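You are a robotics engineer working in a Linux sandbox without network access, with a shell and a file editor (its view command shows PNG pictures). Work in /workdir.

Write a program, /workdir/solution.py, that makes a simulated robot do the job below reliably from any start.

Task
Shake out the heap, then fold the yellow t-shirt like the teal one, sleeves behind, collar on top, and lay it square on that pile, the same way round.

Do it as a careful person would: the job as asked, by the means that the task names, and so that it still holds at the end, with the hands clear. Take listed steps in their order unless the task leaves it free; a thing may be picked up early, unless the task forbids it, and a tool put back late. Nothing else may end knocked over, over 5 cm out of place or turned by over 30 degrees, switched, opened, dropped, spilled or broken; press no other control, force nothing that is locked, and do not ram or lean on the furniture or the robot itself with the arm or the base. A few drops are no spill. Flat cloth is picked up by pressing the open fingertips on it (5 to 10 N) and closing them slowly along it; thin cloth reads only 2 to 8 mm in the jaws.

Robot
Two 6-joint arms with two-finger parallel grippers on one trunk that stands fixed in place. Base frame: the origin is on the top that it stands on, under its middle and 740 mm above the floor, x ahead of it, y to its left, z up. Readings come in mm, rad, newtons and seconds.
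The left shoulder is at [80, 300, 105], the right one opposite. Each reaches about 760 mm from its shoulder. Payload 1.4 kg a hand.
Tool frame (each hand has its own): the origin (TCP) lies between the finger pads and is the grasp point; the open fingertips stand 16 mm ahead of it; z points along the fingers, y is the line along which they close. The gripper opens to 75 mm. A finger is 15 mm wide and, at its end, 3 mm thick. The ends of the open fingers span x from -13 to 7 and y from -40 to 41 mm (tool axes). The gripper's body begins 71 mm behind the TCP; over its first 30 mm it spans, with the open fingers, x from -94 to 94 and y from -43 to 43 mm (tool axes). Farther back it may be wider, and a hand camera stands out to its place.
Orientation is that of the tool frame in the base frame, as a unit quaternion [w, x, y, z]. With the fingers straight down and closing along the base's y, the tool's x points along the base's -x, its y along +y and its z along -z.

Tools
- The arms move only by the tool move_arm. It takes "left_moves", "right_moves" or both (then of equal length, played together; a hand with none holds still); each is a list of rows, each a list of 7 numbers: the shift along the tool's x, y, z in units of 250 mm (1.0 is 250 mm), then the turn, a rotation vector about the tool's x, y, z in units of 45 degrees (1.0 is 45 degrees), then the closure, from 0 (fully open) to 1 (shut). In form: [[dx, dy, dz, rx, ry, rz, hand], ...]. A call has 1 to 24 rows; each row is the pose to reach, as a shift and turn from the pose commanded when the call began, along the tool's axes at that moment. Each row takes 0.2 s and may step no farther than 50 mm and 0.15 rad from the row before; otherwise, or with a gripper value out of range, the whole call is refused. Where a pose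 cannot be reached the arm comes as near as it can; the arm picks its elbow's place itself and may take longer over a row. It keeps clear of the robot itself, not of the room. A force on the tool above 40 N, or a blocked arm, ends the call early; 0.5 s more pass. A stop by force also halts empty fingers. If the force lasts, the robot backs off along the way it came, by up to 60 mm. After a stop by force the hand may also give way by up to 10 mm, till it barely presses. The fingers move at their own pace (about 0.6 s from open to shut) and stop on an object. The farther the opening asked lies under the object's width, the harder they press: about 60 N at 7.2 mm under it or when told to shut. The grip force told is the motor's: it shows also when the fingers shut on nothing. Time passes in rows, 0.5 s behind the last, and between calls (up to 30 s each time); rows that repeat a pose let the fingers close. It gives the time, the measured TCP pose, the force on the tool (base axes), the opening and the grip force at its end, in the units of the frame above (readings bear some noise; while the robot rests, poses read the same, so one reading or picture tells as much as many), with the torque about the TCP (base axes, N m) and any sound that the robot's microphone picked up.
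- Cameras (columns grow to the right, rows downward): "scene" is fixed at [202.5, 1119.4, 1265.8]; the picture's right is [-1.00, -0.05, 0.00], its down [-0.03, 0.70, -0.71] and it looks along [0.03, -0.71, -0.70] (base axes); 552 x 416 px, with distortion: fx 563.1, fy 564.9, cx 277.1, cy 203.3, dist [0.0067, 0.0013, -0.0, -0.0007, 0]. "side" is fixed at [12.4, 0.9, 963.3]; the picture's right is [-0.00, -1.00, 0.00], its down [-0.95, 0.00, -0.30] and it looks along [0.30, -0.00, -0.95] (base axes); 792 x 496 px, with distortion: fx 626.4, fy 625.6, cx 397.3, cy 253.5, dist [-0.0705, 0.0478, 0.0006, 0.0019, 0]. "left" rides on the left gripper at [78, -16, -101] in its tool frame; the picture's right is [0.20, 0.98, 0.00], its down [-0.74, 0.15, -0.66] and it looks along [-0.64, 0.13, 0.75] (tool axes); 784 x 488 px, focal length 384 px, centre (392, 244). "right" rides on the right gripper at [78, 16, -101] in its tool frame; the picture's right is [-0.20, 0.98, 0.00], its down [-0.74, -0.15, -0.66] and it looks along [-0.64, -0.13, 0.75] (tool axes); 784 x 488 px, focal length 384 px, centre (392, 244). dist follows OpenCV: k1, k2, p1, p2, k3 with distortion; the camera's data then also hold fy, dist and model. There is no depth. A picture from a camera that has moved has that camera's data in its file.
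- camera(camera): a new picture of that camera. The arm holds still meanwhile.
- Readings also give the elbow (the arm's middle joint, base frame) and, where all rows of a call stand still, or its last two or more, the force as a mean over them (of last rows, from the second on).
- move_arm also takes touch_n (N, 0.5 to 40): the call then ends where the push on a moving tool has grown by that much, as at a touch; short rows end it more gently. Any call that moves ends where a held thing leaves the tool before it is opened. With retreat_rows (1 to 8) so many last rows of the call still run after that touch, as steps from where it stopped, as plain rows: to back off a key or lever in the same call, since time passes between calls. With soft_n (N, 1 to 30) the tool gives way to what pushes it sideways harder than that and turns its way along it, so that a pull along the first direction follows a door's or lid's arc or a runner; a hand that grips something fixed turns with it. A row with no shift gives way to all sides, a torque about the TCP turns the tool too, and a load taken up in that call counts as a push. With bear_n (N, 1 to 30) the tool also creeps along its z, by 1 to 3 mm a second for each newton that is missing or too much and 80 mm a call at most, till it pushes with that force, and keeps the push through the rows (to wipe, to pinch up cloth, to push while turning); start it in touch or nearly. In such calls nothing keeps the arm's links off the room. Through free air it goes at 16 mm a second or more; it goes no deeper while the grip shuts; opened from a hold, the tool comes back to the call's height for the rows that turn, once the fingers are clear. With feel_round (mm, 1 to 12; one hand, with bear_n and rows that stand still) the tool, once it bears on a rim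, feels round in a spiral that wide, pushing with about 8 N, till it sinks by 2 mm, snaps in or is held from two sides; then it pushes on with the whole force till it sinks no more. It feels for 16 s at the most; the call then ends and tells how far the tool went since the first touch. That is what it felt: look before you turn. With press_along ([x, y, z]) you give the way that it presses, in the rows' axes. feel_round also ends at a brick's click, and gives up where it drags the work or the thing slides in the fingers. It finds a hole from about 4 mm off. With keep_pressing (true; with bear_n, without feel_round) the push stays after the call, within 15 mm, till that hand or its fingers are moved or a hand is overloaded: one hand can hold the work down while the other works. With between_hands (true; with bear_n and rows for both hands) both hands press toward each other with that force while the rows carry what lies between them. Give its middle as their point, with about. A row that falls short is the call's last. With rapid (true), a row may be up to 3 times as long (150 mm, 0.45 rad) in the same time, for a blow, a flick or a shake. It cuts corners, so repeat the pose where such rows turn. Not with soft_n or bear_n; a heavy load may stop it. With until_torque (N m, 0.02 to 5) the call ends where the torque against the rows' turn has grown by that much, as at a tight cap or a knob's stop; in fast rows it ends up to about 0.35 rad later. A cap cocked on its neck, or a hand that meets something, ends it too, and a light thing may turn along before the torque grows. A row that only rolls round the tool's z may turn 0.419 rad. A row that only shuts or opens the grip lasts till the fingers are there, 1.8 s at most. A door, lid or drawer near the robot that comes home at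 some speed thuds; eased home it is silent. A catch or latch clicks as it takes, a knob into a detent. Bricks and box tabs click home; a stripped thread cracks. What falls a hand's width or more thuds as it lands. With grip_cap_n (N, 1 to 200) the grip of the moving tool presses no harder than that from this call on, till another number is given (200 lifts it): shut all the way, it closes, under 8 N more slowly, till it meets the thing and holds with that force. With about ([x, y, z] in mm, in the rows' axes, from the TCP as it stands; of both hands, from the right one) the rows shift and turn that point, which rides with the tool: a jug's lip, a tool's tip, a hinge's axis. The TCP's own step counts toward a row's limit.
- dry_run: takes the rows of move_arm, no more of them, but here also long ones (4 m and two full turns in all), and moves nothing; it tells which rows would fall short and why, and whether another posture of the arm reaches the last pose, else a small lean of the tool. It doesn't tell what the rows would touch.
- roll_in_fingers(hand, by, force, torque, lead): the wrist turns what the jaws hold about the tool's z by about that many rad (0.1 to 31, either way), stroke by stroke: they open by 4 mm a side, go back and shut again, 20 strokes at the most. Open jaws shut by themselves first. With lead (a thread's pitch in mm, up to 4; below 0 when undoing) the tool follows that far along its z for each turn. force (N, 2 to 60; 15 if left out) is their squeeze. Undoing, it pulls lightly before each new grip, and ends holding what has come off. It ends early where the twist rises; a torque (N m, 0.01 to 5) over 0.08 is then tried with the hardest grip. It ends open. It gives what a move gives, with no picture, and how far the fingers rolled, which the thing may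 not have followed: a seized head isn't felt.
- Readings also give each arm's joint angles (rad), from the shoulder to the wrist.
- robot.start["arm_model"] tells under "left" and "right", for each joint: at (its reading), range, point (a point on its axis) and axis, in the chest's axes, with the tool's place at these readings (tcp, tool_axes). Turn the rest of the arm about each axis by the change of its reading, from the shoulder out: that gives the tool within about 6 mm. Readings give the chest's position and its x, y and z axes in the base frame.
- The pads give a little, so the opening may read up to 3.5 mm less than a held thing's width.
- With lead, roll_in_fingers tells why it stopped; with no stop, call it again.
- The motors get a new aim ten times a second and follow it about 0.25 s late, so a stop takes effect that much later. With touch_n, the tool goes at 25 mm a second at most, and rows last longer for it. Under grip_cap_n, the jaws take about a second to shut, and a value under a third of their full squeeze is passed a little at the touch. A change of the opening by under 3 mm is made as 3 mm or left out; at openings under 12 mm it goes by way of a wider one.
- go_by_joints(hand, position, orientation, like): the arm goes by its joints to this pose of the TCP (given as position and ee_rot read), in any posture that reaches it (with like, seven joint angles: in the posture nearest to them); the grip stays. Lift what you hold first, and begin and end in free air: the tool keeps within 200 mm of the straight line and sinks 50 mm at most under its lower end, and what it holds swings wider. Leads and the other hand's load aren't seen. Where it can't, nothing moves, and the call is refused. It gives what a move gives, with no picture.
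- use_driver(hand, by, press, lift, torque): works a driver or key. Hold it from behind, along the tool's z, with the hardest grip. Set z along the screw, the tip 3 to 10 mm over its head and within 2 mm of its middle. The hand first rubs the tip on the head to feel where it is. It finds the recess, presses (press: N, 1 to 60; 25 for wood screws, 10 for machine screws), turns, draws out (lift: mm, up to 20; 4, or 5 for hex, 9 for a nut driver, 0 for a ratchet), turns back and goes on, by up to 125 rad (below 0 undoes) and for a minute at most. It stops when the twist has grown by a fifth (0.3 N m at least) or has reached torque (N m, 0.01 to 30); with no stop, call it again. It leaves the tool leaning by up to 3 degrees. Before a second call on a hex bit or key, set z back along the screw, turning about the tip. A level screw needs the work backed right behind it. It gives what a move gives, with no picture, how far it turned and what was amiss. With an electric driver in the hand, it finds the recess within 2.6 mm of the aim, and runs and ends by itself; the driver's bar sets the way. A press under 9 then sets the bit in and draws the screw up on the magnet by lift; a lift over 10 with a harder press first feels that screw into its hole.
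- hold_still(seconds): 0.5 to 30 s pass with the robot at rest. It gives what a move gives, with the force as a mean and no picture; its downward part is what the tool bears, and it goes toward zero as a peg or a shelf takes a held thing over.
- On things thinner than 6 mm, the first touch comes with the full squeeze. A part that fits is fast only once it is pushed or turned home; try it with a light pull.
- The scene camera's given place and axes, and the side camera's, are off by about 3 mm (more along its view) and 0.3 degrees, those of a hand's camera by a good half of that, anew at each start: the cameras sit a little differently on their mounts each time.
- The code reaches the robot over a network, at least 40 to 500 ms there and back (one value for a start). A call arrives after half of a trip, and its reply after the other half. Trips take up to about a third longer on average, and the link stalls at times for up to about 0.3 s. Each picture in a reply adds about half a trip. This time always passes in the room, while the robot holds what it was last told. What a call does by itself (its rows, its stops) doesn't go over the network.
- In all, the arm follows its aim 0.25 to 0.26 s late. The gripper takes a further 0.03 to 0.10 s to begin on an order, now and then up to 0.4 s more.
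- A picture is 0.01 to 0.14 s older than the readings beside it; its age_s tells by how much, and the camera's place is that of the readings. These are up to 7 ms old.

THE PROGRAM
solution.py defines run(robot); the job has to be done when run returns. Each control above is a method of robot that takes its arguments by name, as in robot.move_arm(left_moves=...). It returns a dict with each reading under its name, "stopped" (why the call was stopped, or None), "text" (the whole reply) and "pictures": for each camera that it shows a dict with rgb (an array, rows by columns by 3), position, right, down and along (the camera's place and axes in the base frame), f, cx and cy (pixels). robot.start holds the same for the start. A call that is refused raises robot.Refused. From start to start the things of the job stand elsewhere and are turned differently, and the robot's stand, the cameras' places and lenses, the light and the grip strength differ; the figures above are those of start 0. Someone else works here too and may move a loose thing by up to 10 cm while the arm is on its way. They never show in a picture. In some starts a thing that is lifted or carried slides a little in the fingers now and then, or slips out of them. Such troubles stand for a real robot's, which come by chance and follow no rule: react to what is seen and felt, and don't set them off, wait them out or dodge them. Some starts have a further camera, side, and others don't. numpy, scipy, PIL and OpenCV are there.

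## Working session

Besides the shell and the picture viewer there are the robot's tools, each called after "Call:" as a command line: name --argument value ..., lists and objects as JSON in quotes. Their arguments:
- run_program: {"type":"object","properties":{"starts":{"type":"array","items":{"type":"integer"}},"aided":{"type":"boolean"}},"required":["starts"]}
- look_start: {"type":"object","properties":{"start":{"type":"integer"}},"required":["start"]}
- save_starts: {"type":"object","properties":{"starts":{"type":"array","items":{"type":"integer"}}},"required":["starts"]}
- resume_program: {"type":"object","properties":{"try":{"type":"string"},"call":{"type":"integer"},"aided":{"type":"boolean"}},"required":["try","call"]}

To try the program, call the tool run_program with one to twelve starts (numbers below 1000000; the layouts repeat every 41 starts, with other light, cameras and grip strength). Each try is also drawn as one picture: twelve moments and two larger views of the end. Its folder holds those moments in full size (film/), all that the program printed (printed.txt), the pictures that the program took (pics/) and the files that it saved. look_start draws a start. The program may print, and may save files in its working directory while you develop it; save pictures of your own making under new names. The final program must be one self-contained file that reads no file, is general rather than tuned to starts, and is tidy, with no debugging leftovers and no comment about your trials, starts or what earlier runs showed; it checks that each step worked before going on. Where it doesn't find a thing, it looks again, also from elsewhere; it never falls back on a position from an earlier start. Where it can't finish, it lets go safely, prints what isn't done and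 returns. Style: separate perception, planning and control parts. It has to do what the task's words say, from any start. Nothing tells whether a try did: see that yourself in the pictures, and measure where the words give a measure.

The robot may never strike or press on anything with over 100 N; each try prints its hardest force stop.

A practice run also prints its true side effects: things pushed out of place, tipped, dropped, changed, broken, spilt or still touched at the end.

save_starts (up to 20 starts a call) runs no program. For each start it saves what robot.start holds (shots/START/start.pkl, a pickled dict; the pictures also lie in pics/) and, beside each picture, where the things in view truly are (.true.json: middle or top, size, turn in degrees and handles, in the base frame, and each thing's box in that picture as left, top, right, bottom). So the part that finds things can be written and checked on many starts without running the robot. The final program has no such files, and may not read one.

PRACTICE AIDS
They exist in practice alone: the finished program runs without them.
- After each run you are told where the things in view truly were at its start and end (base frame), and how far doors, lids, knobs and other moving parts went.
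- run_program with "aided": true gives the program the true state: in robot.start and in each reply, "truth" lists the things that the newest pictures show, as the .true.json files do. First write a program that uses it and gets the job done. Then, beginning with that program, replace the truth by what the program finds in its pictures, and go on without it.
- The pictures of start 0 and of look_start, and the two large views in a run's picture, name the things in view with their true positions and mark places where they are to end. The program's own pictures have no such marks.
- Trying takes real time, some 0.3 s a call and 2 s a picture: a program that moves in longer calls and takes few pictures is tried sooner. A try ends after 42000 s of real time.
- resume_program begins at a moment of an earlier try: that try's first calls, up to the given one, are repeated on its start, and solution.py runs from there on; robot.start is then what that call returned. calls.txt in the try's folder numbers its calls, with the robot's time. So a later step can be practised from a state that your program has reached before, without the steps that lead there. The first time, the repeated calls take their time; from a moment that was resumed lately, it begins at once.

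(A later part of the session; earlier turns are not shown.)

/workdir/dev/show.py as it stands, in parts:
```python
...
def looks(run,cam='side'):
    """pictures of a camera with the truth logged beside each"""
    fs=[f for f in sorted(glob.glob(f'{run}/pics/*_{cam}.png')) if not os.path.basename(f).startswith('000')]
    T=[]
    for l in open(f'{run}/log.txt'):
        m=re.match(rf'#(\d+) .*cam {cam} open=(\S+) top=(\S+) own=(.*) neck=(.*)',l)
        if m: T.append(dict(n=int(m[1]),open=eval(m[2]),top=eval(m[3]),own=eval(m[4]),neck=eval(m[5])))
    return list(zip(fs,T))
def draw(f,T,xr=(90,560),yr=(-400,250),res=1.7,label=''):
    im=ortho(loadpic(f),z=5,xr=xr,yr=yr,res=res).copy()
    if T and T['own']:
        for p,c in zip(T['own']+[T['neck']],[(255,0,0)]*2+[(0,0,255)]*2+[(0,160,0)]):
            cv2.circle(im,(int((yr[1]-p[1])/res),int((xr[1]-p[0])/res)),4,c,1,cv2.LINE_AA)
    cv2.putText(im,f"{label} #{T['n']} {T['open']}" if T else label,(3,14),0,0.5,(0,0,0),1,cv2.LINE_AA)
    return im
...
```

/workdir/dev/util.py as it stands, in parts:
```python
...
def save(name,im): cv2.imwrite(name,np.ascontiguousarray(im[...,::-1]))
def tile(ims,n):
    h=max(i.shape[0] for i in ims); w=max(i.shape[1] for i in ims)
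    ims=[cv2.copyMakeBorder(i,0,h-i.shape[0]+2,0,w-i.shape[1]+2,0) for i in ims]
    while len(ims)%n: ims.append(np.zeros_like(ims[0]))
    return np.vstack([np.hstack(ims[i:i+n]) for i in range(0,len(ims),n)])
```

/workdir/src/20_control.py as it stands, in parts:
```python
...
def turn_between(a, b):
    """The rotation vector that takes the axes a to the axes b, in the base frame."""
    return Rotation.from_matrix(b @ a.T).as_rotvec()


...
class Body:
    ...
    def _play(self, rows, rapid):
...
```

```bash
cd /workdir && ls && cat src/00_head.py src/10_vision.py src/20_control.py
```

```text
__pycache__
dev
pics
runs
shots
solution.py
src
start0
tmp
"""Shake out a crumpled t-shirt, fold it like the ones on the pile and lay it on that pile.

Units are mm, rad and N in the robot's base frame, unless a name says otherwise.
"""
from dataclasses import dataclass, field, replace

import cv2
import numpy as np
from scipy import ndimage, optimize
from scipy.spatial import cKDTree
from scipy.spatial.transform import Rotation

cv2.setNumThreads(1)

HANDS = ("left", "right")


class GiveUp(Exception):
    """The job can't be finished; the message tells why."""


def unit(v):
    v = np.asarray(v, float)
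    return v / max(np.linalg.norm(v), 1e-9)


def heading(v):
    return float(np.arctan2(v[1], v[0]))


def direction(angle):
    return np.array([np.cos(angle), np.sin(angle)])


def left_of(v):
    return np.array([-v[1], v[0]], float)


def wrap(angle):
    return (angle + np.pi) % (2 * np.pi) - np.pi


def at_height(xy, z):
    return np.array([xy[0], xy[1], z], float)


# ----------------------------------------------------------------------------------------------
# Perception: cameras and colours
# ----------------------------------------------------------------------------------------------

def project(picture, points):
    """Pixels of points in the base frame; those behind the camera land far outside."""
    offset = np.asarray(points, float) - picture["position"]
    depth = offset @ picture["along"]
    x, y = (offset @ picture[axis] / np.maximum(depth, 1.0) for axis in ("right", "down"))
    hidden = (depth <= 1.0) | (x * x + y * y > 2.0)
    if picture.get("dist") is not None:
        k1, k2, p1, p2, k3 = picture["dist"]
        r2 = x * x + y * y
        gain = 1 + r2 * (k1 + r2 * (k2 + r2 * k3))
        x, y = (x * gain + 2 * p1 * x * y + p2 * (r2 + 2 * x * x),
                y * gain + 2 * p2 * x * y + p1 * (r2 + 2 * y * y))
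    pixels = np.stack([picture["f"] * x + picture["cx"], picture.get("fy", picture["f"]) * y + picture["cy"]], -1)
    pixels[hidden] = -1e4
    return pixels


class Map:
    """A grid over the table as seen from above: rows run along -x and columns along -y."""

    FAR, NEAR, LEFT, RIGHT, CELL = 620.0, 0.0, 760.0, -520.0, 1.5
    SHAPE = (int((FAR - NEAR) / CELL), int((LEFT - RIGHT) / CELL))

    @classmethod
    def points(cls, cells):
        """Base x, y of (row, column) pairs."""
        return np.array([cls.FAR, cls.LEFT]) - cls.CELL * np.asarray(cells, float)

    @classmethod
    def cells(cls, points):
        return (np.array([cls.FAR, cls.LEFT]) - np.asarray(points, float)[..., :2]) / cls.CELL

    @classmethod
    def grid(cls):
        return cls.points(np.moveaxis(np.indices(cls.SHAPE), 0, -1))

    @classmethod
    def draw(cls, picture, height):
        """The picture laid on the level plane at this height, and which cells it covers."""
        pixels = project(picture, np.dstack([cls.grid(), np.full(cls.SHAPE, height)])).astype(np.float32)
        rgb = cv2.remap(picture["rgb"], pixels[..., 0], pixels[..., 1], cv2.INTER_CUBIC)
        rows, columns = picture["rgb"].shape[:2]
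        return rgb, np.all((pixels >= 1) & (pixels <= [columns - 2, rows - 2]), axis=-1)


def chroma(rgb):
    """Log ratios red/green and green/blue, which hardly change with light and shade."""
    log = np.log(cv2.GaussianBlur(rgb.astype(np.float32), (0, 0), 0.8) + 4.0)
    return log[..., 0] - log[..., 1], log[..., 1] - log[..., 2]


def is_yellow(rgb):
    red, yellow = chroma(rgb)
    return (yellow - 0.6 * red > 0.46) & (red > -0.15)


def largest_part(mask):
    labels, count = ndimage.label(mask)
    if count == 0:
        return mask
    return labels == 1 + np.argmax(np.bincount(labels.ravel())[1:])


# ----------------------------------------------------------------------------------------------
# Control: the arms' kinematics and moves
# ----------------------------------------------------------------------------------------------

OPEN, SHUT = 0.0, 1.0
FULL_GAP = 75.0
TIP_AHEAD = 16.0


def tool_axes(yaw, lean=0.0):
    """Fingers down and closing level, across `yaw`; their tips lean toward `yaw` by `lean`."""
    return Rotation.from_euler("ZY", [yaw, np.pi - lean]).as_matrix()


def turn_between(a, b):
    """The rotation vector that takes the axes a to the axes b, in the base frame."""
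    return Rotation.from_matrix(b @ a.T).as_rotvec()


def turned(axes, rotvec):
    return Rotation.from_rotvec(rotvec).as_matrix() @ axes


@dataclass
class Pose:
    position: np.ndarray
    axes: np.ndarray
    grip: float = OPEN

    def moved(self, shift):
        return replace(self, position=self.position + np.asarray(shift, float))


class Arm:
    """The kinematics of one arm, from the model that the robot gives."""

    JOINTS = [0, 1, 3, 4, 5, 6]
    LIMIT_MARGIN = np.array([0.1, 0.1, 0.1, 0.05, 0.3, 0.06])
    STRAIGHTEST_ELBOW = 0.62

    def __init__(self, model, chest):
        self.rest = np.array(model["at"])[self.JOINTS]
        limits = np.array(model["range"])[self.JOINTS]
        self.low, self.high = limits[:, 0] + self.LIMIT_MARGIN, limits[:, 1] - self.LIMIT_MARGIN
        self.low[2] = self.STRAIGHTEST_ELBOW
        self.points = np.array(model["point"])[self.JOINTS] + chest
        self.axes = np.array([unit(a) for a in np.array(model["axis"])[self.JOINTS]])
        self.cross = [np.cross(np.eye(3), a) for a in self.axes]
        self.tcp = np.array(model["tcp"]) + chest
        self.tool = Rotation.from_matrix(np.array(model["tool_axes"]).T).as_matrix()
        self.foot = self.points[0, :2]

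    def forward(self, joints):
        """The TCP, the tool's axes, and a point and the axis of each joint."""
        rot, shift, points, axes = np.eye(3), np.zeros(3), [], []
        for point, axis, k, angle in zip(self.points, self.axes, self.cross, joints - self.rest):
            points.append(rot @ point + shift)
            axes.append(rot @ axis)
            step = np.eye(3) + np.sin(angle) * k + (1 - np.cos(angle)) * k @ k
            shift = shift + rot @ (point - step @ point)
            rot = rot @ step
        return rot @ self.tcp + shift, rot @ self.tool, np.array(points), np.array(axes)

    def nearest(self, pose, seed=None):
        """The reachable pose nearest to this one; the position counts before the turn.

        Gives its joints, the pose, and by how much (mm, rad) it falls short.
        """
        joints, weight = np.clip(self._seed(pose) if seed is None else seed, self.low, self.high), 20.0
        for _ in range(40):
            tcp, tool, points, axes = self.forward(joints)
            error = np.r_[pose.position - tcp, weight * turn_between(tool, pose.axes)]
            jacobian = np.r_[np.cross(axes, tcp - points).T, weight * axes.T]
            free = np.ones(6, bool)
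            while True:
                j = jacobian * free
                step = np.linalg.solve(j.T @ j + 40 * np.eye(6), j.T @ error)
                blocked = free & (((joints <= self.low) & (step < 0)) | ((joints >= self.high) & (step > 0)))
                if not blocked.any():
                    break
                free &= ~blocked
            size = np.abs(step).max()
            if size < 1e-3:
                break
            joints = np.clip(joints + step * min(1.0, 0.3 / size), self.low, self.high)
        short = np.linalg.norm(error[:3]), np.linalg.norm(error[3:]) / weight
        if short[0] > 1.0 or short[1] > 0.005:
            pose = Pose(tcp if short[0] > 1.0 else pose.position, tool, pose.grip)
        return joints, pose, short

    def _seed(self, pose):
        """A posture with the arm swung toward the pose and the hand rolled toward it."""
        seed = self.rest.copy()
        bearing = self.bearing(pose.position)
        across = pose.axes[:2, 1]
        seed[0] += self.axes[0, 2] * bearing
        seed[5] += self.axes[5, 2] * wrap(heading(across) - np.pi / 2 - bearing)
        return seed

    def bearing(self, point):
        return heading(np.asarray(point[:2]) - self.foot)

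    def distance(self, point):
        return float(np.linalg.norm(np.asarray(point[:2]) - self.foot))


class Line:
    """A straight move of the TCP, in which the tool turns as the joints would take it."""

    def __init__(self, arm, start, goal):
        self.arm, self.start = arm, start
        self.first, reached, _ = arm.nearest(start)
        self.last, self.goal, _ = arm.nearest(goal)
        self.offset = turn_between(reached.axes, start.axes)
        self.length = np.linalg.norm(self.goal.position - start.position)
        self.turn = np.linalg.norm(turn_between(start.axes, self.goal.axes))

    def at(self, part):
        if part >= 1:
            return self.goal
        joints = self.first + part * (self.last - self.first)
        wanted = Pose(self.start.position + part * (self.goal.position - self.start.position),
                      self.arm.forward(joints)[1], self.start.grip + part * (self.goal.grip - self.start.grip))
        pose = self.arm.nearest(wanted, joints)[1]
        return replace(pose, axes=turned(pose.axes, (1 - part) * self.offset))


class Body:
    """Both arms: keeps the commanded poses and turns paths in the base frame into rows."""

    ROWS_A_CALL = 24

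    def __init__(self, robot):
        self.robot = robot
        self.reading = robot.start
        chest = np.array(robot.start["chest position"])
        self.arms = {h: Arm(robot.start["arm_model"][h], chest) for h in HANDS}
        self.pose, self.exact = {}, {}
        for hand in HANDS:
            self._take_measured_pose(hand, OPEN if self.gap(hand) > 20 else SHUT)

    def gap(self, hand):
        return self.reading[hand + "_finger_gap"]

    def position(self, hand):
        return np.array(self.reading[hand + "_position"], float)

    def force(self, hand):
        return np.array(self.reading[hand + "_ft_force"], float)

    def _take_measured_pose(self, hand, grip):
        w, x, y, z = self.reading[hand + "_ee_rot"]
        self.pose[hand] = Pose(self.position(hand), Rotation.from_quat([x, y, z, w]).as_matrix(), grip)
        self.exact[hand] = False

    def picture(self, camera):
        return self.robot.camera(camera=camera)["pictures"][camera]

    def jump(self, hand, pose):
        """Go through free air by the joints; this also makes the commanded pose known exactly."""
        joints, pose, _ = self.arms[hand].nearest(pose)
        x, y, z, w = Rotation.from_matrix(pose.axes).as_quat()
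        self.reading = self.robot.go_by_joints(
            hand=hand, position=pose.position.tolist(), orientation=[w, x, y, z],
            like=np.insert(joints, 2, 0.0).tolist())
        if self.reading["stopped"]:
            self._take_measured_pose(hand, self.pose[hand].grip)
        else:
            self.pose[hand], self.exact[hand] = replace(pose, grip=self.pose[hand].grip), True

    def move(self, *waypoints, step=48.0, rapid=False):
        """Go through waypoints, each a dict of hand: Pose, and of "step" (mm a row) or "rows".

        The tools lean where the arms need it. Returns False if the move ended early.
        """
        rows = self.rows(waypoints, step, rapid)
        return all(self._play(rows[k:k + self.ROWS_A_CALL], rapid) for k in range(0, len(rows), self.ROWS_A_CALL))

    def rows(self, waypoints, step, rapid):
        hands = [h for h in HANDS if any(h in w for w in waypoints)]
        longest, widest = (148.0, 0.44) if rapid else (49.0, 0.146)
        rows, now = [], dict(self.pose)
        for waypoint in waypoints:
            lines = {h: Line(self.arms[h], now[h], waypoint.get(h, now[h])) for h in hands}
            length = max(line.length for line in lines.values())
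            count = int(np.ceil(max(waypoint.get("rows", length / waypoint.get("step", step)), length / longest,
                                    max(line.turn for line in lines.values()) / widest, 1)))
            while True:
                part = [{h: line.at((k + 1) / count) for h, line in lines.items()} for k in range(count)]
                excess = max(max(np.linalg.norm(turn_between(a[h].axes, b[h].axes)) / widest,
                                 np.linalg.norm(a[h].position - b[h].position) / longest)
                             for a, b in zip([now] + part, part) for h in hands)
                if excess <= 1:
                    break
                if count > 100:
                    raise GiveUp("an arm finds no smooth way to its next place")
                count = max(count + 1, int(count * min(excess, 2.0)))
            rows += part
            now.update(part[-1])
        return rows

    def _play(self, rows, rapid):
        moves = {}
        for hand in rows[0]:
            start = self.pose[hand]
            moves[hand + "_moves"] = [
                np.r_[start.axes.T @ (row[hand].position - start.position) / 250.0,
                      start.axes.T @ turn_between(start.axes, row[hand].axes) / (np.pi / 4),
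                      np.clip(row[hand].grip, OPEN, SHUT)].tolist() for row in rows]
        self.reading = self.robot.move_arm(**moves, **({"rapid": True} if rapid else {}))
        astray = any(np.linalg.norm(self.position(h) - pose.position) > 40 for h, pose in rows[-1].items())
        if self.reading["stopped"] or "out of reach" in self.reading["text"] or astray:
            for hand in rows[0]:
                self._take_measured_pose(hand, self.pose[hand].grip)
            return False
        self.pose.update(rows[-1])
        return True
```

```bash
cd /workdir && cat dev/hook.py dev/prim.py dev/e5.py dev/mk.sh dev/fake.py dev/show.py dev/util.py
```

```text
import os, time, json, pickle, sys, traceback
_LOG=open('log.txt','a')
def log(*a):
    print(*[np.round(x,1).tolist() if isinstance(x,np.ndarray) else (round(x,2) if isinstance(x,float) else x) for x in a],file=_LOG,flush=True)
START=int(''.join(c for c in os.getcwd().split('start')[-1].split('_')[0] if c.isdigit()) or 0)
class Spy:
    def __init__(s,r):
        s._r=r; s.start=r.start; s.Refused=r.Refused; s.n=0; s.truth=None; s.t0=time.time(); s._truth(r.start)
    def _truth(s,out):
        for t in out.get('truth') or []:
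            if 'yellow' in t['name']: s.truth=t
    def __getattr__(s,name):
        f=getattr(s._r,name)
        def g(**kw):
            t=time.time()
            try: out=f(**kw)
            except Exception as e:
                log('REFUSED',name,str(e)[:300]); raise
            s.n+=1; s._truth(out)
            if name=='camera':
                T=s.truth or {}
                log(f"#{s.n} t={out.get('time')} cam {kw['camera']} open={T.get('lies_open')} top={T.get('top_z')} own={T.get('own_corners')} neck={T.get('neck')}".replace('.0,',',').replace('.0]',']'))
            elif name!='dry_run':
                hs=[h for h in HANDS if h+'_moves' in kw or kw.get('hand')==h]
                log(f"#{s.n} t={out['time']} real {time.time()-t:.0f} {name} n={len(kw.get(hs[0]+'_moves',[])) if hs else 0}",*[f"| {h[0]} {np.round(out[h+'_position']).astype(int).tolist()} gap {out[h+'_finger_gap']} F {np.round(out[h+'_ft_force']).astype(int).tolist()}" for h in hs],out['stopped'] or '',*[l for l in out['text'].split('\n') if (':' not in l[:60] and not l.startswith('stopped') or 'sound' in l or 'short' in l) and 'joints allow' not in l])
            return out
        return g
def keep(name,rgb): cv2.imwrite(name+'.png',np.ascontiguousarray(rgb[...,::-1]))
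D=np.radians
SIDE={'left':1,'right':-1}
def park(b):
    P={h:Pose(np.array([190.,s*540,230]),tool_axes(s*D(62),D(30)),b.pose[h].grip) for h,s in SIDE.items()}
    b.move(P)
    for h in HANDS:
        if not b.exact[h]: b.jump(h,P[h])
def grasp_axes(b,h,xy,yaw,prefer=None):
    arm=b.arms[h]; az=arm.bearing(xy); best=None
    prefer=az if prefer is None else prefer
    for flip in (0,np.pi):
        for dev in (0,15,-15,30,-30,45,-45,60,-60,75,-75):
            y=az+wrap(yaw+flip+D(dev)-az)
            if abs(y-az)>D(108): continue
            for lean in (0,10,20,28,35):
                cost=abs(dev)+0.5*lean+0.15*np.degrees(abs(wrap(y-prefer)))
                if best and cost>=best[0]: break
                ok=True
                for z in (10,50):
                    _,_,(e,s)=arm.nearest(Pose(at_height(xy,z),tool_axes(y,D(lean))))
                    ok=ok and e<1.5 and s<0.02
                if ok: best=(cost,y,D(lean)); break
    return best and best[1:]
def pinch(b,grabs,gap=50):
    """grabs: hand->(xy,yaw,lean)"""
    g=1-gap/75
    zs={h:14-0.028*b.arms[h].distance(v[0]) for h,v in grabs.items()}
    def W(z,g,rel=False,**kw): return dict({h:Pose(at_height(v[0],z+(zs[h] if rel else 0)),tool_axes(v[1],v[2]),g) for h,v in grabs.items()},**kw)
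    b.move(W(130,g))
    b.move(W(34,g),W(0,g,True,rows=2),W(-2,g+(1-g)*.3,True),W(0,g+(1-g)*.6,True),W(-2,1,True),W(0,1,True),W(3,1,True),W(6,1,True),W(45,1,rows=2))
    log('gaps',{h:b.gap(h) for h in grabs})
def let_go(b,hands,away,gap=45):
    g=1-gap/75
    b.move(dict({h:replace(b.pose[h].moved([0,0,4]),grip=g) for h in hands},rows=2),dict({h:replace(b.pose[h].moved([*(np.array(away)*0.4),14]),grip=g) for h in hands},rows=2),{h:replace(b.pose[h].moved([*away,110]),grip=g) for h in hands})
def look(b):
    park(b); pic=b.picture('side')
    rgb,seen=Map.draw(pic,5.); m=is_yellow(rgb)&seen&(Map.grid()[...,0]<560)
    return ndimage.binary_fill_holes(largest_part(m))
def inward(m,p,r=35):
    P=Map.points(np.argwhere(m)); q=P[np.linalg.norm(P-p,axis=1)<r]
    return unit(q.mean(0)-p) if len(q) else unit(P.mean(0)-p)
def hang_drag(b,h,p,d,x=330.):
    """d points into the cloth"""
    q=p+d*14; yaw,lean=grasp_axes(b,h,q,heading(d))
    pinch(b,{h:(q,yaw,lean)})
    s=SIDE[h]; y0,y1=((130,-310) if h=='right' else (-260,150))
    P=lambda y,z,l: Pose(np.array([x,y,z]),tool_axes(b.arms[h].bearing((x,y)),D(l)),1)
    b.move({h:P(q[1]*0.5+y0*0.5,400,65)},{h:P(y0,500,90)},{h:P(y0+s*60,380,70)},{h:P(y1,32,10)})
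    let_go(b,[h],(0,s*30))
def depth_in(m,p):
    c=Map.cells(p).round().astype(int); return float(ndimage.distance_transform_edt(m)[c[0],c[1]]*Map.CELL)
def lay_two(b,pl,pr,dl,dr,width,style,yc=-60.,drop=400,probe=(),xn=135,inset=16):
    ql,qr=pl+dl*inset,pr+dr*inset
    gl=grasp_axes(b,'left',ql,heading(dl)); gr=grasp_axes(b,'right',qr,heading(dr))
    log('two',pl,pr,gl,gr,width,style)
    if gl is None or gr is None: return False
    pinch(b,{'left':(ql,*gl),'right':(qr,*gr)})
    def W(x,z,l,w=width,**kw): return dict({h:Pose(np.array([x,yc+s*w/2,z]),tool_axes(-s*D(30),D(l)),1) for h,s in SIDE.items()},**kw)
    H=drop+50
    b.move(W(350,280,50,min(width,np.linalg.norm(ql-qr))-20),W(400,H,80))
    for w in probe: b.move(W(400,H,80,width+w))
    b.move(*[W(400+dx,H+dz,80,rows=1) for dx,dz in ((50,-60),(-50,30),(50,-60),(-50,30),(0,0))],rapid=True)
    b.picture('scene')
    if style==0: b.move(W(500,H-20,85),W(470,H-110,65),W(xn+20,50,0),W(xn,30,0))
    elif style==1: b.move(W(580,H-20,95),W(580,110,50),W(480,70,30),W(xn,30,0))
    else: b.move(W(230,H,80),W(230,H,80),W(520,H-40,80,rows=2),W(500,H-170,60,rows=1),W(400,150,35,rows=1),W(xn,30,0,step=60),rapid=True)
    let_go(b,HANDS,(-15,0)); return True
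def run(robot):
    robot=Spy(robot); b=Body(robot)
    v=[1,8,24,26,13,15,23,36,2,17,35,3].index(START)
    m=look(b); T=robot.truth
    p=np.array(T['own_corners'][2][:2]); hang_drag(b,'right',p,inward(m,p))
    m=look(b); T=robot.truth
    P=Map.points(np.argwhere(m)); pl=P[np.argmax(P[:,1])]; pr=P[np.argmin(P[:,1])]
    S=np.array(T['own_corners'][3][:2])
    if depth_in(m,S)<8 and S[1]>pl[1]-70: pl=S
    lay_two(b,pl,pr,inward(m,pl),inward(m,pr),min(np.linalg.norm(pl-pr)-45,440),v%3,drop=350,probe=(15,30) if v<4 else ())
    for it in range(3):
        m=look(b); T=robot.truth
        H=sorted([np.array(c[:2]) for c in T['own_corners'][:2]],key=lambda p:-p[1]); S=sorted([np.array(c[:2]) for c in T['own_corners'][2:]],key=lambda p:-p[1])
        dh=[depth_in(m,p) for p in H]; ds=[depth_in(m,p) for p in S]; log('hem',H,dh,'sleeves',S,ds)
        if max(dh)<12 and np.linalg.norm(H[0]-H[1])>190 and H[0][1]-H[1][1]>100:
            lay_two(b,H[0],H[1],inward(m,H[0]),inward(m,H[1]),245,v%3,probe=(15,30) if v<4 else ()); break
        elif max(ds)<20 and it<2: 
            if not lay_two(b,S[0],S[1],inward(m,S[0]),inward(m,S[1]),420,v%3,drop=350): break
        else: break
    look(b)
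#!/bin/bash
cd /workdir; cat src/*.py dev/hook.py "$@" > solution.py; python3 -m py_compile solution.py; date
"""a kinematic stand-in for the robot, to catch plain errors before a run"""
import sys,os,pickle,json,glob,copy,numpy as np
from scipy.spatial.transform import Rotation as Rot
class Fake:
    class Refused(Exception): pass
    def __init__(s,n):
        s.start=pickle.load(open(f'/workdir/shots/{n}/start.pkl','rb'))
        s.start['truth']=json.load(open(f'/workdir/shots/{n}/pics/000_side.true.json'))['things']
        s.st=copy.deepcopy(s.start); s.pics=s.start['pictures']
    def out(s): return dict(s.st,text='',stopped=None)
    def camera(s,camera): return dict(s.out(),pictures={camera:s.pics[camera]})
    def hold_still(s,seconds): s.st['time']+=seconds; return s.out()
    def go_by_joints(s,hand,position,orientation,like=None):
        s.st[hand+'_position']=list(position); s.st[hand+'_ee_rot']=list(orientation); s.st['time']+=2; return s.out()
    def move_arm(s,rapid=False,**kw):
        for h in ('left','right'):
            if h+'_moves' not in kw: continue
            m=np.array(kw[h+'_moves']); assert len(m)<=24
            q=s.st[h+'_ee_rot']; R=Rot.from_quat([*q[1:],q[0]]); k=3 if rapid else 1
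            mm=np.r_[np.zeros((1,7)),m]
            assert np.linalg.norm(np.diff(mm[:,:3],axis=0),axis=1).max()*250<=50*k
            rr=Rot.from_rotvec(mm[:,3:6]*np.pi/4); assert (rr[:-1].inv()*rr[1:]).magnitude().max()<=0.15*k
            if np.linalg.norm(np.diff(mm[:,3:6],axis=0),axis=1).max()*np.pi/4>0.15*k: print('rotvec step',np.linalg.norm(np.diff(mm[:,3:6],axis=0),axis=1).max()*np.pi/4)
            s.st[h+'_position']=(np.array(s.st[h+'_position'])+R.apply(m[-1,:3]*250)).tolist()
            q=(R*rr[-1]).as_quat(); s.st[h+'_ee_rot']=[q[3],*q[:3]]; s.st[h+'_finger_gap']=round(max(75*(1-m[-1,6]),4),1)
        s.st['time']=round(s.st['time']+0.7+0.2*len(m),1)
        return s.out()
if __name__=='__main__':
    n=int(sys.argv[1]); d=f'/workdir/tmp/fake_start{n}'; os.makedirs(d,exist_ok=True); os.chdir(d)
    if os.path.exists('log.txt'): os.remove('log.txt')
    sys.path.insert(0,'/workdir'); import solution
    solution.run(Fake(n)); print(open('log.txt').read() if os.path.exists('log.txt') else '')
import sys,re,os; sys.path.insert(0,'/workdir/dev')
from util import *
def looks(run,cam='side'):
    """pictures of a camera with the truth logged beside each"""
    fs=[f for f in sorted(glob.glob(f'{run}/pics/*_{cam}.png')) if not os.path.basename(f).startswith('000')]
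    T=[]
    for l in open(f'{run}/log.txt'):
        m=re.match(rf'#(\d+) .*cam {cam} open=(\S+) top=(\S+) own=(.*) neck=(.*)',l)
        if m: T.append(dict(n=int(m[1]),open=eval(m[2]),top=eval(m[3]),own=eval(m[4]),neck=eval(m[5])))
    return list(zip(fs,T))
def draw(f,T,xr=(90,560),yr=(-400,250),res=1.7,label=''):
    im=ortho(loadpic(f),z=5,xr=xr,yr=yr,res=res).copy()
    if T and T['own']:
        for p,c in zip(T['own']+[T['neck']],[(255,0,0)]*2+[(0,0,255)]*2+[(0,160,0)]):
            cv2.circle(im,(int((yr[1]-p[1])/res),int((xr[1]-p[0])/res)),4,c,1,cv2.LINE_AA)
    cv2.putText(im,f"{label} #{T['n']} {T['open']}" if T else label,(3,14),0,0.5,(0,0,0),1,cv2.LINE_AA)
    return im
if __name__=='__main__':
    ims=[]; n=int(sys.argv[2]); sl=eval('slice('+sys.argv[3]+')') if len(sys.argv)>3 else slice(None)
    res=float(sys.argv[4]) if len(sys.argv)>4 else 1.7
    for run in sorted(glob.glob(f'/workdir/runs/{sys.argv[1]}')):
        for f,T in [x for x in looks(run) if (x[1]['top'] or 0)<150][sl]: ims.append(draw(f,T,label=run.split('start')[-1],res=res))
    save('/workdir/tmp/a.png',tile(ims,n))
import numpy as np, cv2, pickle, json, glob
def project(cam, P):
    P=np.asarray(P,float)-np.asarray(cam['position'],float)
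    z=P@np.asarray(cam['along'],float); x=P@np.asarray(cam['right'],float)/z; y=P@np.asarray(cam['down'],float)/z
    if 'dist' in cam:
        k1,k2,p1,p2,k3=cam['dist']; r2=x*x+y*y
        g=1+k1*r2+k2*r2*r2+k3*r2**3
        x,y=x*g+2*p1*x*y+p2*(r2+2*x*x), y*g+p1*(r2+2*y*y)+2*p2*x*y
    u=cam['f']*x+cam['cx']; v=cam.get('fy',cam['f'])*y+cam['cy']
    u=np.where(z>1,u,-1e4)
    return np.stack([u,v],-1)
def ortho(cam,z=0,xr=(-150,650),yr=(-600,850),res=1.0,grid=False):
    xs=np.arange(xr[1],xr[0],-res); ys=np.arange(yr[1],yr[0],-res)
    X,Y=np.meshgrid(xs,ys,indexing='ij')
    uv=project(cam,np.stack([X,Y,np.full_like(X,z)],-1)).astype(np.float32)
    im=cv2.remap(cam['rgb'],uv[...,0],uv[...,1],cv2.INTER_CUBIC)
    if grid:
        im=im.copy()
        for x in range(-200,1000,100):
            r=int((xr[1]-x)/res)
            if 0<=r<im.shape[0]:
                im[r,::4]=(0,0,255); cv2.putText(im,str(x),(2,r),0,0.4,(255,0,0),1)
        for y in range(-1000,1000,100):
            c=int((yr[1]-y)/res)
            if 0<=c<im.shape[1]:
                im[::4,c]=(0,0,255); cv2.putText(im,str(y),(c,12),0,0.4,(255,0,0),1)
    return im
def loadpic(path):
    cam=json.load(open(path[:-4]+'.json')); cam['rgb']=cv2.imread(path)[...,::-1].copy(); return cam
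def start(s): return pickle.load(open(f'/workdir/shots/{s}/start.pkl','rb'))
def save(name,im): cv2.imwrite(name,np.ascontiguousarray(im[...,::-1]))
def tile(ims,n):
    h=max(i.shape[0] for i in ims); w=max(i.shape[1] for i in ims)
    ims=[cv2.copyMakeBorder(i,0,h-i.shape[0]+2,0,w-i.shape[1]+2,0) for i in ims]
    while len(ims)%n: ims.append(np.zeros_like(ims[0]))
    return np.vstack([np.hstack(ims[i:i+n]) for i in range(0,len(ims),n)])
```

```bash
cd /workdir && python3 - <<'E'
s=open('src/20_control.py').read()
old=s[s.index("        rows = self.rows(waypoints, step, rapid)\n"):s.index("    def rows(self")]
new='''        rows = self.rows(waypoints, step, rapid)
        while rows:
            count = self._rows_in_call(rows)
            if not self._play(rows[:count], rapid):
                return False
            rows = rows[count:]
        return True

    def _rows_in_call(self, rows):
        """A call takes a limited number of rows, and well under half a turn in all."""
        for count, row in enumerate(rows[:self.ROWS_A_CALL]):
            if any(np.linalg.norm(turn_between(self.pose[h].axes, pose.axes)) > 2.0 for h, pose in row.items()):
                return count
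        return self.ROWS_A_CALL

'''
s=s.replace(old,new).replace("(148.0, 0.44) if rapid else (49.0, 0.146)","(148.0, 0.42) if rapid else (49.0, 0.14)")
open('src/20_control.py','w').write(s)
E
dev/mk.sh dev/prim.py dev/e5.py && for s in 1 8 24 26; do python3 dev/fake.py $s | grep -i -c "rotvec"; done
```

```text
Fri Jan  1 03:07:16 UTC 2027
0
0
0
0
```

Call:
run_program --starts '[1,8,24,26,13,15,23,36,2,17,35,3]' --aided true

```text
start 1: the program ran to its end; ended at 98 s after 49 calls; force stops 0; side effects: none; picture: runs/009_start1/film.png
truly, at the start (base frame, mm): yellow t-shirt middle [333.0, -221.0, 32.0], its own corners (two of the hem, then the upper outer ends) [[254.0, -225.0, 1.0], [326.0, -216.0, 1.0], [382.0, -319.0, 1.0], [278.0, -144.0, 1.0]], the middle of its top edge [417.0, -243.0, 5.0], 20% lying open; folded teal t-shirt middle [330.0, 400.0, 31.0], turned 66.0 degrees; folded red t-shirt middle [332.0, 391.0, 10.0], turned 64.0 degrees
truly, at the end (base frame, mm): yellow t-shirt middle [261.0, -68.0, 8.0], its own corners (two of the hem, then the upper outer ends) [[195.0, 189.0, 4.0], [294.0, -12.0, 2.0], [134.0, -295.0, 8.0], [446.0, 42.0, 1.0]], the middle of its top edge [365.0, -203.0, 2.0], 64% lying open; folded teal t-shirt middle [330.0, 400.0, 31.0], turned 66.0 degrees; folded red t-shirt middle [332.0, 391.0, 10.0], turned 64.0 degrees

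start 8: the program ran to its end; ended at 91 s after 38 calls; force stops 0; side effects: none; picture: runs/009_start8/film.png
truly, at the start (base frame, mm): yellow t-shirt middle [333.0, -221.0, 32.0], its own corners (two of the hem, then the upper outer ends) [[254.0, -225.0, 1.0], [326.0, -216.0, 1.0], [382.0, -319.0, 1.0], [278.0, -144.0, 1.0]], the middle of its top edge [417.0, -243.0, 5.0], 20% lying open; folded teal t-shirt middle [300.0, 417.0, 31.0], turned 68.0 degrees; folded red t-shirt middle [301.0, 409.0, 10.0], turned 66.0 degrees
truly, at the end (base frame, mm): yellow t-shirt middle [322.0, -42.0, 4.0], its own corners (two of the hem, then the upper outer ends) [[82.0, 80.0, 30.0], [116.0, -197.0, 21.0], [451.0, -257.0, 6.0], [426.0, 71.0, 13.0]], the middle of its top edge [523.0, -14.0, 2.0], 92% lying open; folded teal t-shirt middle [300.0, 417.0, 31.0], turned 68.0 degrees; folded red t-shirt middle [301.0, 409.0, 10.0], turned 66.0 degrees

start 24: the program ran to its end; ended at 78 s after 39 calls; force stops 0; side effects: none; picture: runs/009_start24/film.png
truly, at the start (base frame, mm): yellow t-shirt middle [333.0, -221.0, 32.0], its own corners (two of the hem, then the upper outer ends) [[254.0, -225.0, 1.0], [326.0, -216.0, 1.0], [382.0, -319.0, 1.0], [278.0, -144.0, 1.0]], the middle of its top edge [417.0, -243.0, 5.0], 20% lying open; folded teal t-shirt middle [284.0, 406.0, 31.0], turned 65.0 degrees; folded red t-shirt middle [286.0, 397.0, 10.0], turned 62.0 degrees
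truly, at the end (base frame, mm): yellow t-shirt middle [246.0, -64.0, 8.0], its own corners (two of the hem, then the upper outer ends) [[152.0, 68.0, 6.0], [135.0, -190.0, 5.0], [294.0, -289.0, 12.0], [349.0, 59.0, 13.0]], the middle of its top edge [411.0, -60.0, 2.0], 58% lying open; folded teal t-shirt middle [284.0, 406.0, 31.0], turned 65.0 degrees; folded red t-shirt middle [286.0, 397.0, 10.0], turned 62.0 degrees

start 26: the program ran to its end; ended at 110 s after 53 calls; force stops 0; side effects: none; picture: runs/009_start26/film.png
truly, at the start (base frame, mm): yellow t-shirt middle [333.0, -221.0, 32.0], its own corners (two of the hem, then the upper outer ends) [[254.0, -225.0, 1.0], [326.0, -216.0, 1.0], [382.0, -319.0, 1.0], [278.0, -144.0, 1.0]], the middle of its top edge [417.0, -243.0, 5.0], 20% lying open; folded teal t-shirt middle [335.0, 362.0, 31.0], turned 101.0 degrees; folded red t-shirt middle [336.0, 353.0, 10.0], turned 99.0 degrees
truly, at the end (base frame, mm): yellow t-shirt middle [267.0, -65.0, 8.0], its own corners (two of the hem, then the upper outer ends) [[135.0, 147.0, 2.0], [310.0, -13.0, 2.0], [163.0, -301.0, 19.0], [453.0, 61.0, 1.0]], the middle of its top edge [385.0, -191.0, 2.0], 67% lying open; folded teal t-shirt middle [335.0, 362.0, 31.0], turned 101.0 degrees; folded red t-shirt middle [336.0, 353.0, 10.0], turned 99.0 degrees

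start 13: the program ran to its end; ended at 107 s after 48 calls; force stops 0; side effects: child tee is still touched; picture: runs/009_start13/film.png
truly, at the start (base frame, mm): yellow t-shirt middle [327.0, -239.0, 32.0], its own corners (two of the hem, then the upper outer ends) [[406.0, -235.0, 1.0], [334.0, -244.0, 1.0], [278.0, -141.0, 1.0], [382.0, -316.0, 1.0]], the middle of its top edge [243.0, -217.0, 5.0], 21% lying open; folded teal t-shirt middle [322.0, 374.0, 31.0], turned 121.0 degrees; folded red t-shirt middle [326.0, 376.0, 10.0], turned 119.0 degrees
truly, at the end (base frame, mm): yellow t-shirt middle [252.0, 404.0, 26.0], its own corners (two of the hem, then the upper outer ends) [[143.0, 577.0, 2.0], [300.0, 473.0, 33.0], [110.0, 218.0, 5.0], [432.0, 464.0, 2.0]], the middle of its top edge [340.0, 248.0, 14.0], 61% lying open; folded teal t-shirt middle [322.0, 374.0, 31.0], turned 121.0 degrees; folded red t-shirt middle [326.0, 376.0, 10.0], turned 119.0 degrees

start 15: the program ran to its end; ended at 83 s after 35 calls; force stops 0; side effects: none; picture: runs/009_start15/film.png
truly, at the start (base frame, mm): yellow t-shirt middle [327.0, -239.0, 32.0], its own corners (two of the hem, then the upper outer ends) [[406.0, -235.0, 1.0], [334.0, -244.0, 1.0], [278.0, -141.0, 1.0], [382.0, -316.0, 1.0]], the middle of its top edge [243.0, -217.0, 5.0], 21% lying open; folded teal t-shirt middle [267.0, 451.0, 31.0], turned 102.0 degrees; folded red t-shirt middle [267.0, 442.0, 10.0], turned 99.0 degrees
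truly, at the end (base frame, mm): yellow t-shirt middle [319.0, -69.0, 10.0], its own corners (two of the hem, then the upper outer ends) [[163.0, 99.0, 2.0], [124.0, -174.0, 24.0], [405.0, -233.0, 6.0], [460.0, 12.0, 39.0]], the middle of its top edge [311.0, -54.0, 2.0], 60% lying open; folded teal t-shirt middle [267.0, 451.0, 31.0], turned 102.0 degrees; folded red t-shirt middle [267.0, 442.0, 10.0], turned 99.0 degrees

start 23: the program ran to its end; ended at 97 s after 48 calls; force stops 0; side effects: none; picture: runs/009_start23/film.png
truly, at the start (base frame, mm): yellow t-shirt middle [327.0, -139.0, 32.0], its own corners (two of the hem, then the upper outer ends) [[406.0, -135.0, 1.0], [334.0, -144.0, 1.0], [278.0, -41.0, 1.0], [382.0, -216.0, 1.0]], the middle of its top edge [243.0, -117.0, 5.0], 21% lying open; folded red t-shirt middle [246.0, 563.0, 10.0], turned 68.0 degrees; folded teal t-shirt middle [244.0, 570.0, 31.0], turned 70.0 degrees
truly, at the end (base frame, mm): yellow t-shirt middle [272.0, -59.0, 9.0], its own corners (two of the hem, then the upper outer ends) [[208.0, 188.0, 4.0], [304.0, 2.0, 2.0], [140.0, -285.0, 4.0], [444.0, 51.0, 8.0]], the middle of its top edge [371.0, -194.0, 2.0], 63% lying open; folded teal t-shirt middle [244.0, 570.0, 31.0], turned 70.0 degrees; folded red t-shirt middle [246.0, 563.0, 10.0], turned 68.0 degrees

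start 36: the program ran to its end; ended at 77 s after 34 calls; force stops 0; side effects: none; picture: runs/009_start36/film.png
truly, at the start (base frame, mm): yellow t-shirt middle [327.0, -239.0, 32.0], its own corners (two of the hem, then the upper outer ends) [[406.0, -235.0, 1.0], [334.0, -244.0, 1.0], [278.0, -141.0, 1.0], [382.0, -316.0, 1.0]], the middle of its top edge [243.0, -217.0, 5.0], 21% lying open; folded teal t-shirt middle [297.0, 417.0, 31.0], turned 112.0 degrees; folded red t-shirt middle [300.0, 413.0, 10.0], turned 109.0 degrees
truly, at the end (base frame, mm): yellow t-shirt middle [333.0, -54.0, 4.0], its own corners (two of the hem, then the upper outer ends) [[139.0, 47.0, 32.0], [126.0, -209.0, 25.0], [446.0, -274.0, 6.0], [449.0, 126.0, 1.0]], the middle of its top edge [534.0, -33.0, 2.0], 92% lying open; folded teal t-shirt middle [297.0, 417.0, 31.0], turned 112.0 degrees; folded red t-shirt middle [300.0, 413.0, 10.0], turned 109.0 degrees

start 2: the program ran to its end; ended at 109 s after 46 calls; force stops 0; side effects: none; picture: runs/009_start2/film.png
truly, at the start (base frame, mm): yellow t-shirt middle [327.0, -139.0, 32.0], its own corners (two of the hem, then the upper outer ends) [[406.0, -135.0, 1.0], [334.0, -144.0, 1.0], [278.0, -41.0, 1.0], [382.0, -216.0, 1.0]], the middle of its top edge [243.0, -117.0, 5.0], 21% lying open; folded teal t-shirt middle [244.0, 514.0, 31.0], turned 95.0 degrees; folded red t-shirt middle [243.0, 508.0, 10.0], turned 92.0 degrees
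truly, at the end (base frame, mm): yellow t-shirt middle [309.0, -47.0, 9.0], its own corners (two of the hem, then the upper outer ends) [[99.0, 74.0, 29.0], [135.0, -181.0, 21.0], [471.0, -165.0, 1.0], [353.0, 75.0, 1.0]], the middle of its top edge [293.0, -81.0, 2.0], 61% lying open; folded teal t-shirt middle [244.0, 514.0, 31.0], turned 95.0 degrees; folded red t-shirt middle [243.0, 508.0, 10.0], turned 92.0 degrees; linen press cord middle [-246.0, 508.0, 134.0]

start 17: the program ran to its end; ended at 75 s after 34 calls; force stops 0; side effects: none; picture: runs/009_start17/film.png
truly, at the start (base frame, mm): yellow t-shirt middle [333.0, -121.0, 32.0], its own corners (two of the hem, then the upper outer ends) [[254.0, -125.0, 1.0], [326.0, -116.0, 1.0], [382.0, -219.0, 1.0], [278.0, -44.0, 1.0]], the middle of its top edge [417.0, -143.0, 5.0], 20% lying open; folded red t-shirt middle [214.0, 533.0, 10.0], turned 67.0 degrees; folded teal t-shirt middle [213.0, 540.0, 31.0], turned 70.0 degrees
truly, at the end (base frame, mm): yellow t-shirt middle [326.0, -43.0, 6.0], its own corners (two of the hem, then the upper outer ends) [[117.0, 56.0, 33.0], [118.0, -194.0, 25.0], [455.0, -150.0, 26.0], [449.0, 82.0, 14.0]], the middle of its top edge [472.0, -41.0, 2.0], 81% lying open; folded teal t-shirt middle [213.0, 540.0, 31.0], turned 70.0 degrees; folded red t-shirt middle [214.0, 533.0, 10.0], turned 67.0 degrees; linen press cord middle [-246.0, 508.0, 134.0]

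start 35: the program ran to its end; ended at 88 s after 34 calls; force stops 0; side effects: none; picture: runs/009_start35/film.png
truly, at the start (base frame, mm): yellow t-shirt middle [333.0, -121.0, 32.0], its own corners (two of the hem, then the upper outer ends) [[254.0, -125.0, 1.0], [326.0, -116.0, 1.0], [382.0, -219.0, 1.0], [278.0, -44.0, 1.0]], the middle of its top edge [417.0, -143.0, 5.0], 20% lying open; folded red t-shirt middle [217.0, 516.0, 10.0], turned 75.0 degrees; folded teal t-shirt middle [215.0, 517.0, 31.0], turned 77.0 degrees
truly, at the end (base frame, mm): yellow t-shirt middle [332.0, -57.0, 4.0], its own corners (two of the hem, then the upper outer ends) [[103.0, 72.0, 26.0], [120.0, -199.0, 28.0], [452.0, -173.0, 17.0], [454.0, 58.0, 14.0]], the middle of its top edge [531.0, -45.0, 2.0], 87% lying open; folded teal t-shirt middle [215.0, 517.0, 31.0], turned 77.0 degrees; folded red t-shirt middle [217.0, 516.0, 10.0], turned 75.0 degrees; linen press cord middle [-246.0, 508.0, 134.0]

start 3: the program ran to its end; ended at 111 s after 47 calls; force stops 0; side effects: none; picture: runs/009_start3/film.png
truly, at the start (base frame, mm): yellow t-shirt middle [333.0, -221.0, 32.0], its own corners (two of the hem, then the upper outer ends) [[254.0, -225.0, 1.0], [326.0, -216.0, 1.0], [382.0, -319.0, 1.0], [278.0, -144.0, 1.0]], the middle of its top edge [417.0, -243.0, 5.0], 20% lying open; folded teal t-shirt middle [259.0, 434.0, 31.0], turned 96.0 degrees; folded red t-shirt middle [259.0, 427.0, 10.0], turned 94.0 degrees
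truly, at the end (base frame, mm): yellow t-shirt middle [299.0, -62.0, 9.0], its own corners (two of the hem, then the upper outer ends) [[92.0, 81.0, 21.0], [122.0, -221.0, 24.0], [399.0, -214.0, 1.0], [417.0, 25.0, 7.0]], the middle of its top edge [278.0, -51.0, 2.0], 66% lying open; folded teal t-shirt middle [259.0, 434.0, 31.0], turned 96.0 degrees; folded red t-shirt middle [259.0, 427.0, 10.0], turned 94.0 degrees
```

```bash
cd /workdir && python3 dev/show.py '009_start[123]' 5 None 1.9 && cp tmp/a.png tmp/b.png && python3 - <<'E'
import sys; sys.path.insert(0,'dev')
from show import *
for name,ss in (('a',[1,8,24,26,13,15]),('b',[23,36,2,17,35,3])):
    ims=[]
    for s in ss:
        L=looks(f'runs/009_start{s}')[1:]
        row=[draw(f,T,label=str(s),res=1.9,xr=(60,580)) for f,T in L][:5]
        while len(row)<5: row.append(np.zeros_like(row[0]))
        ims+=row
    save(f'tmp/{name}.png',tile(ims,5))
E
```

```text
(no output)
```

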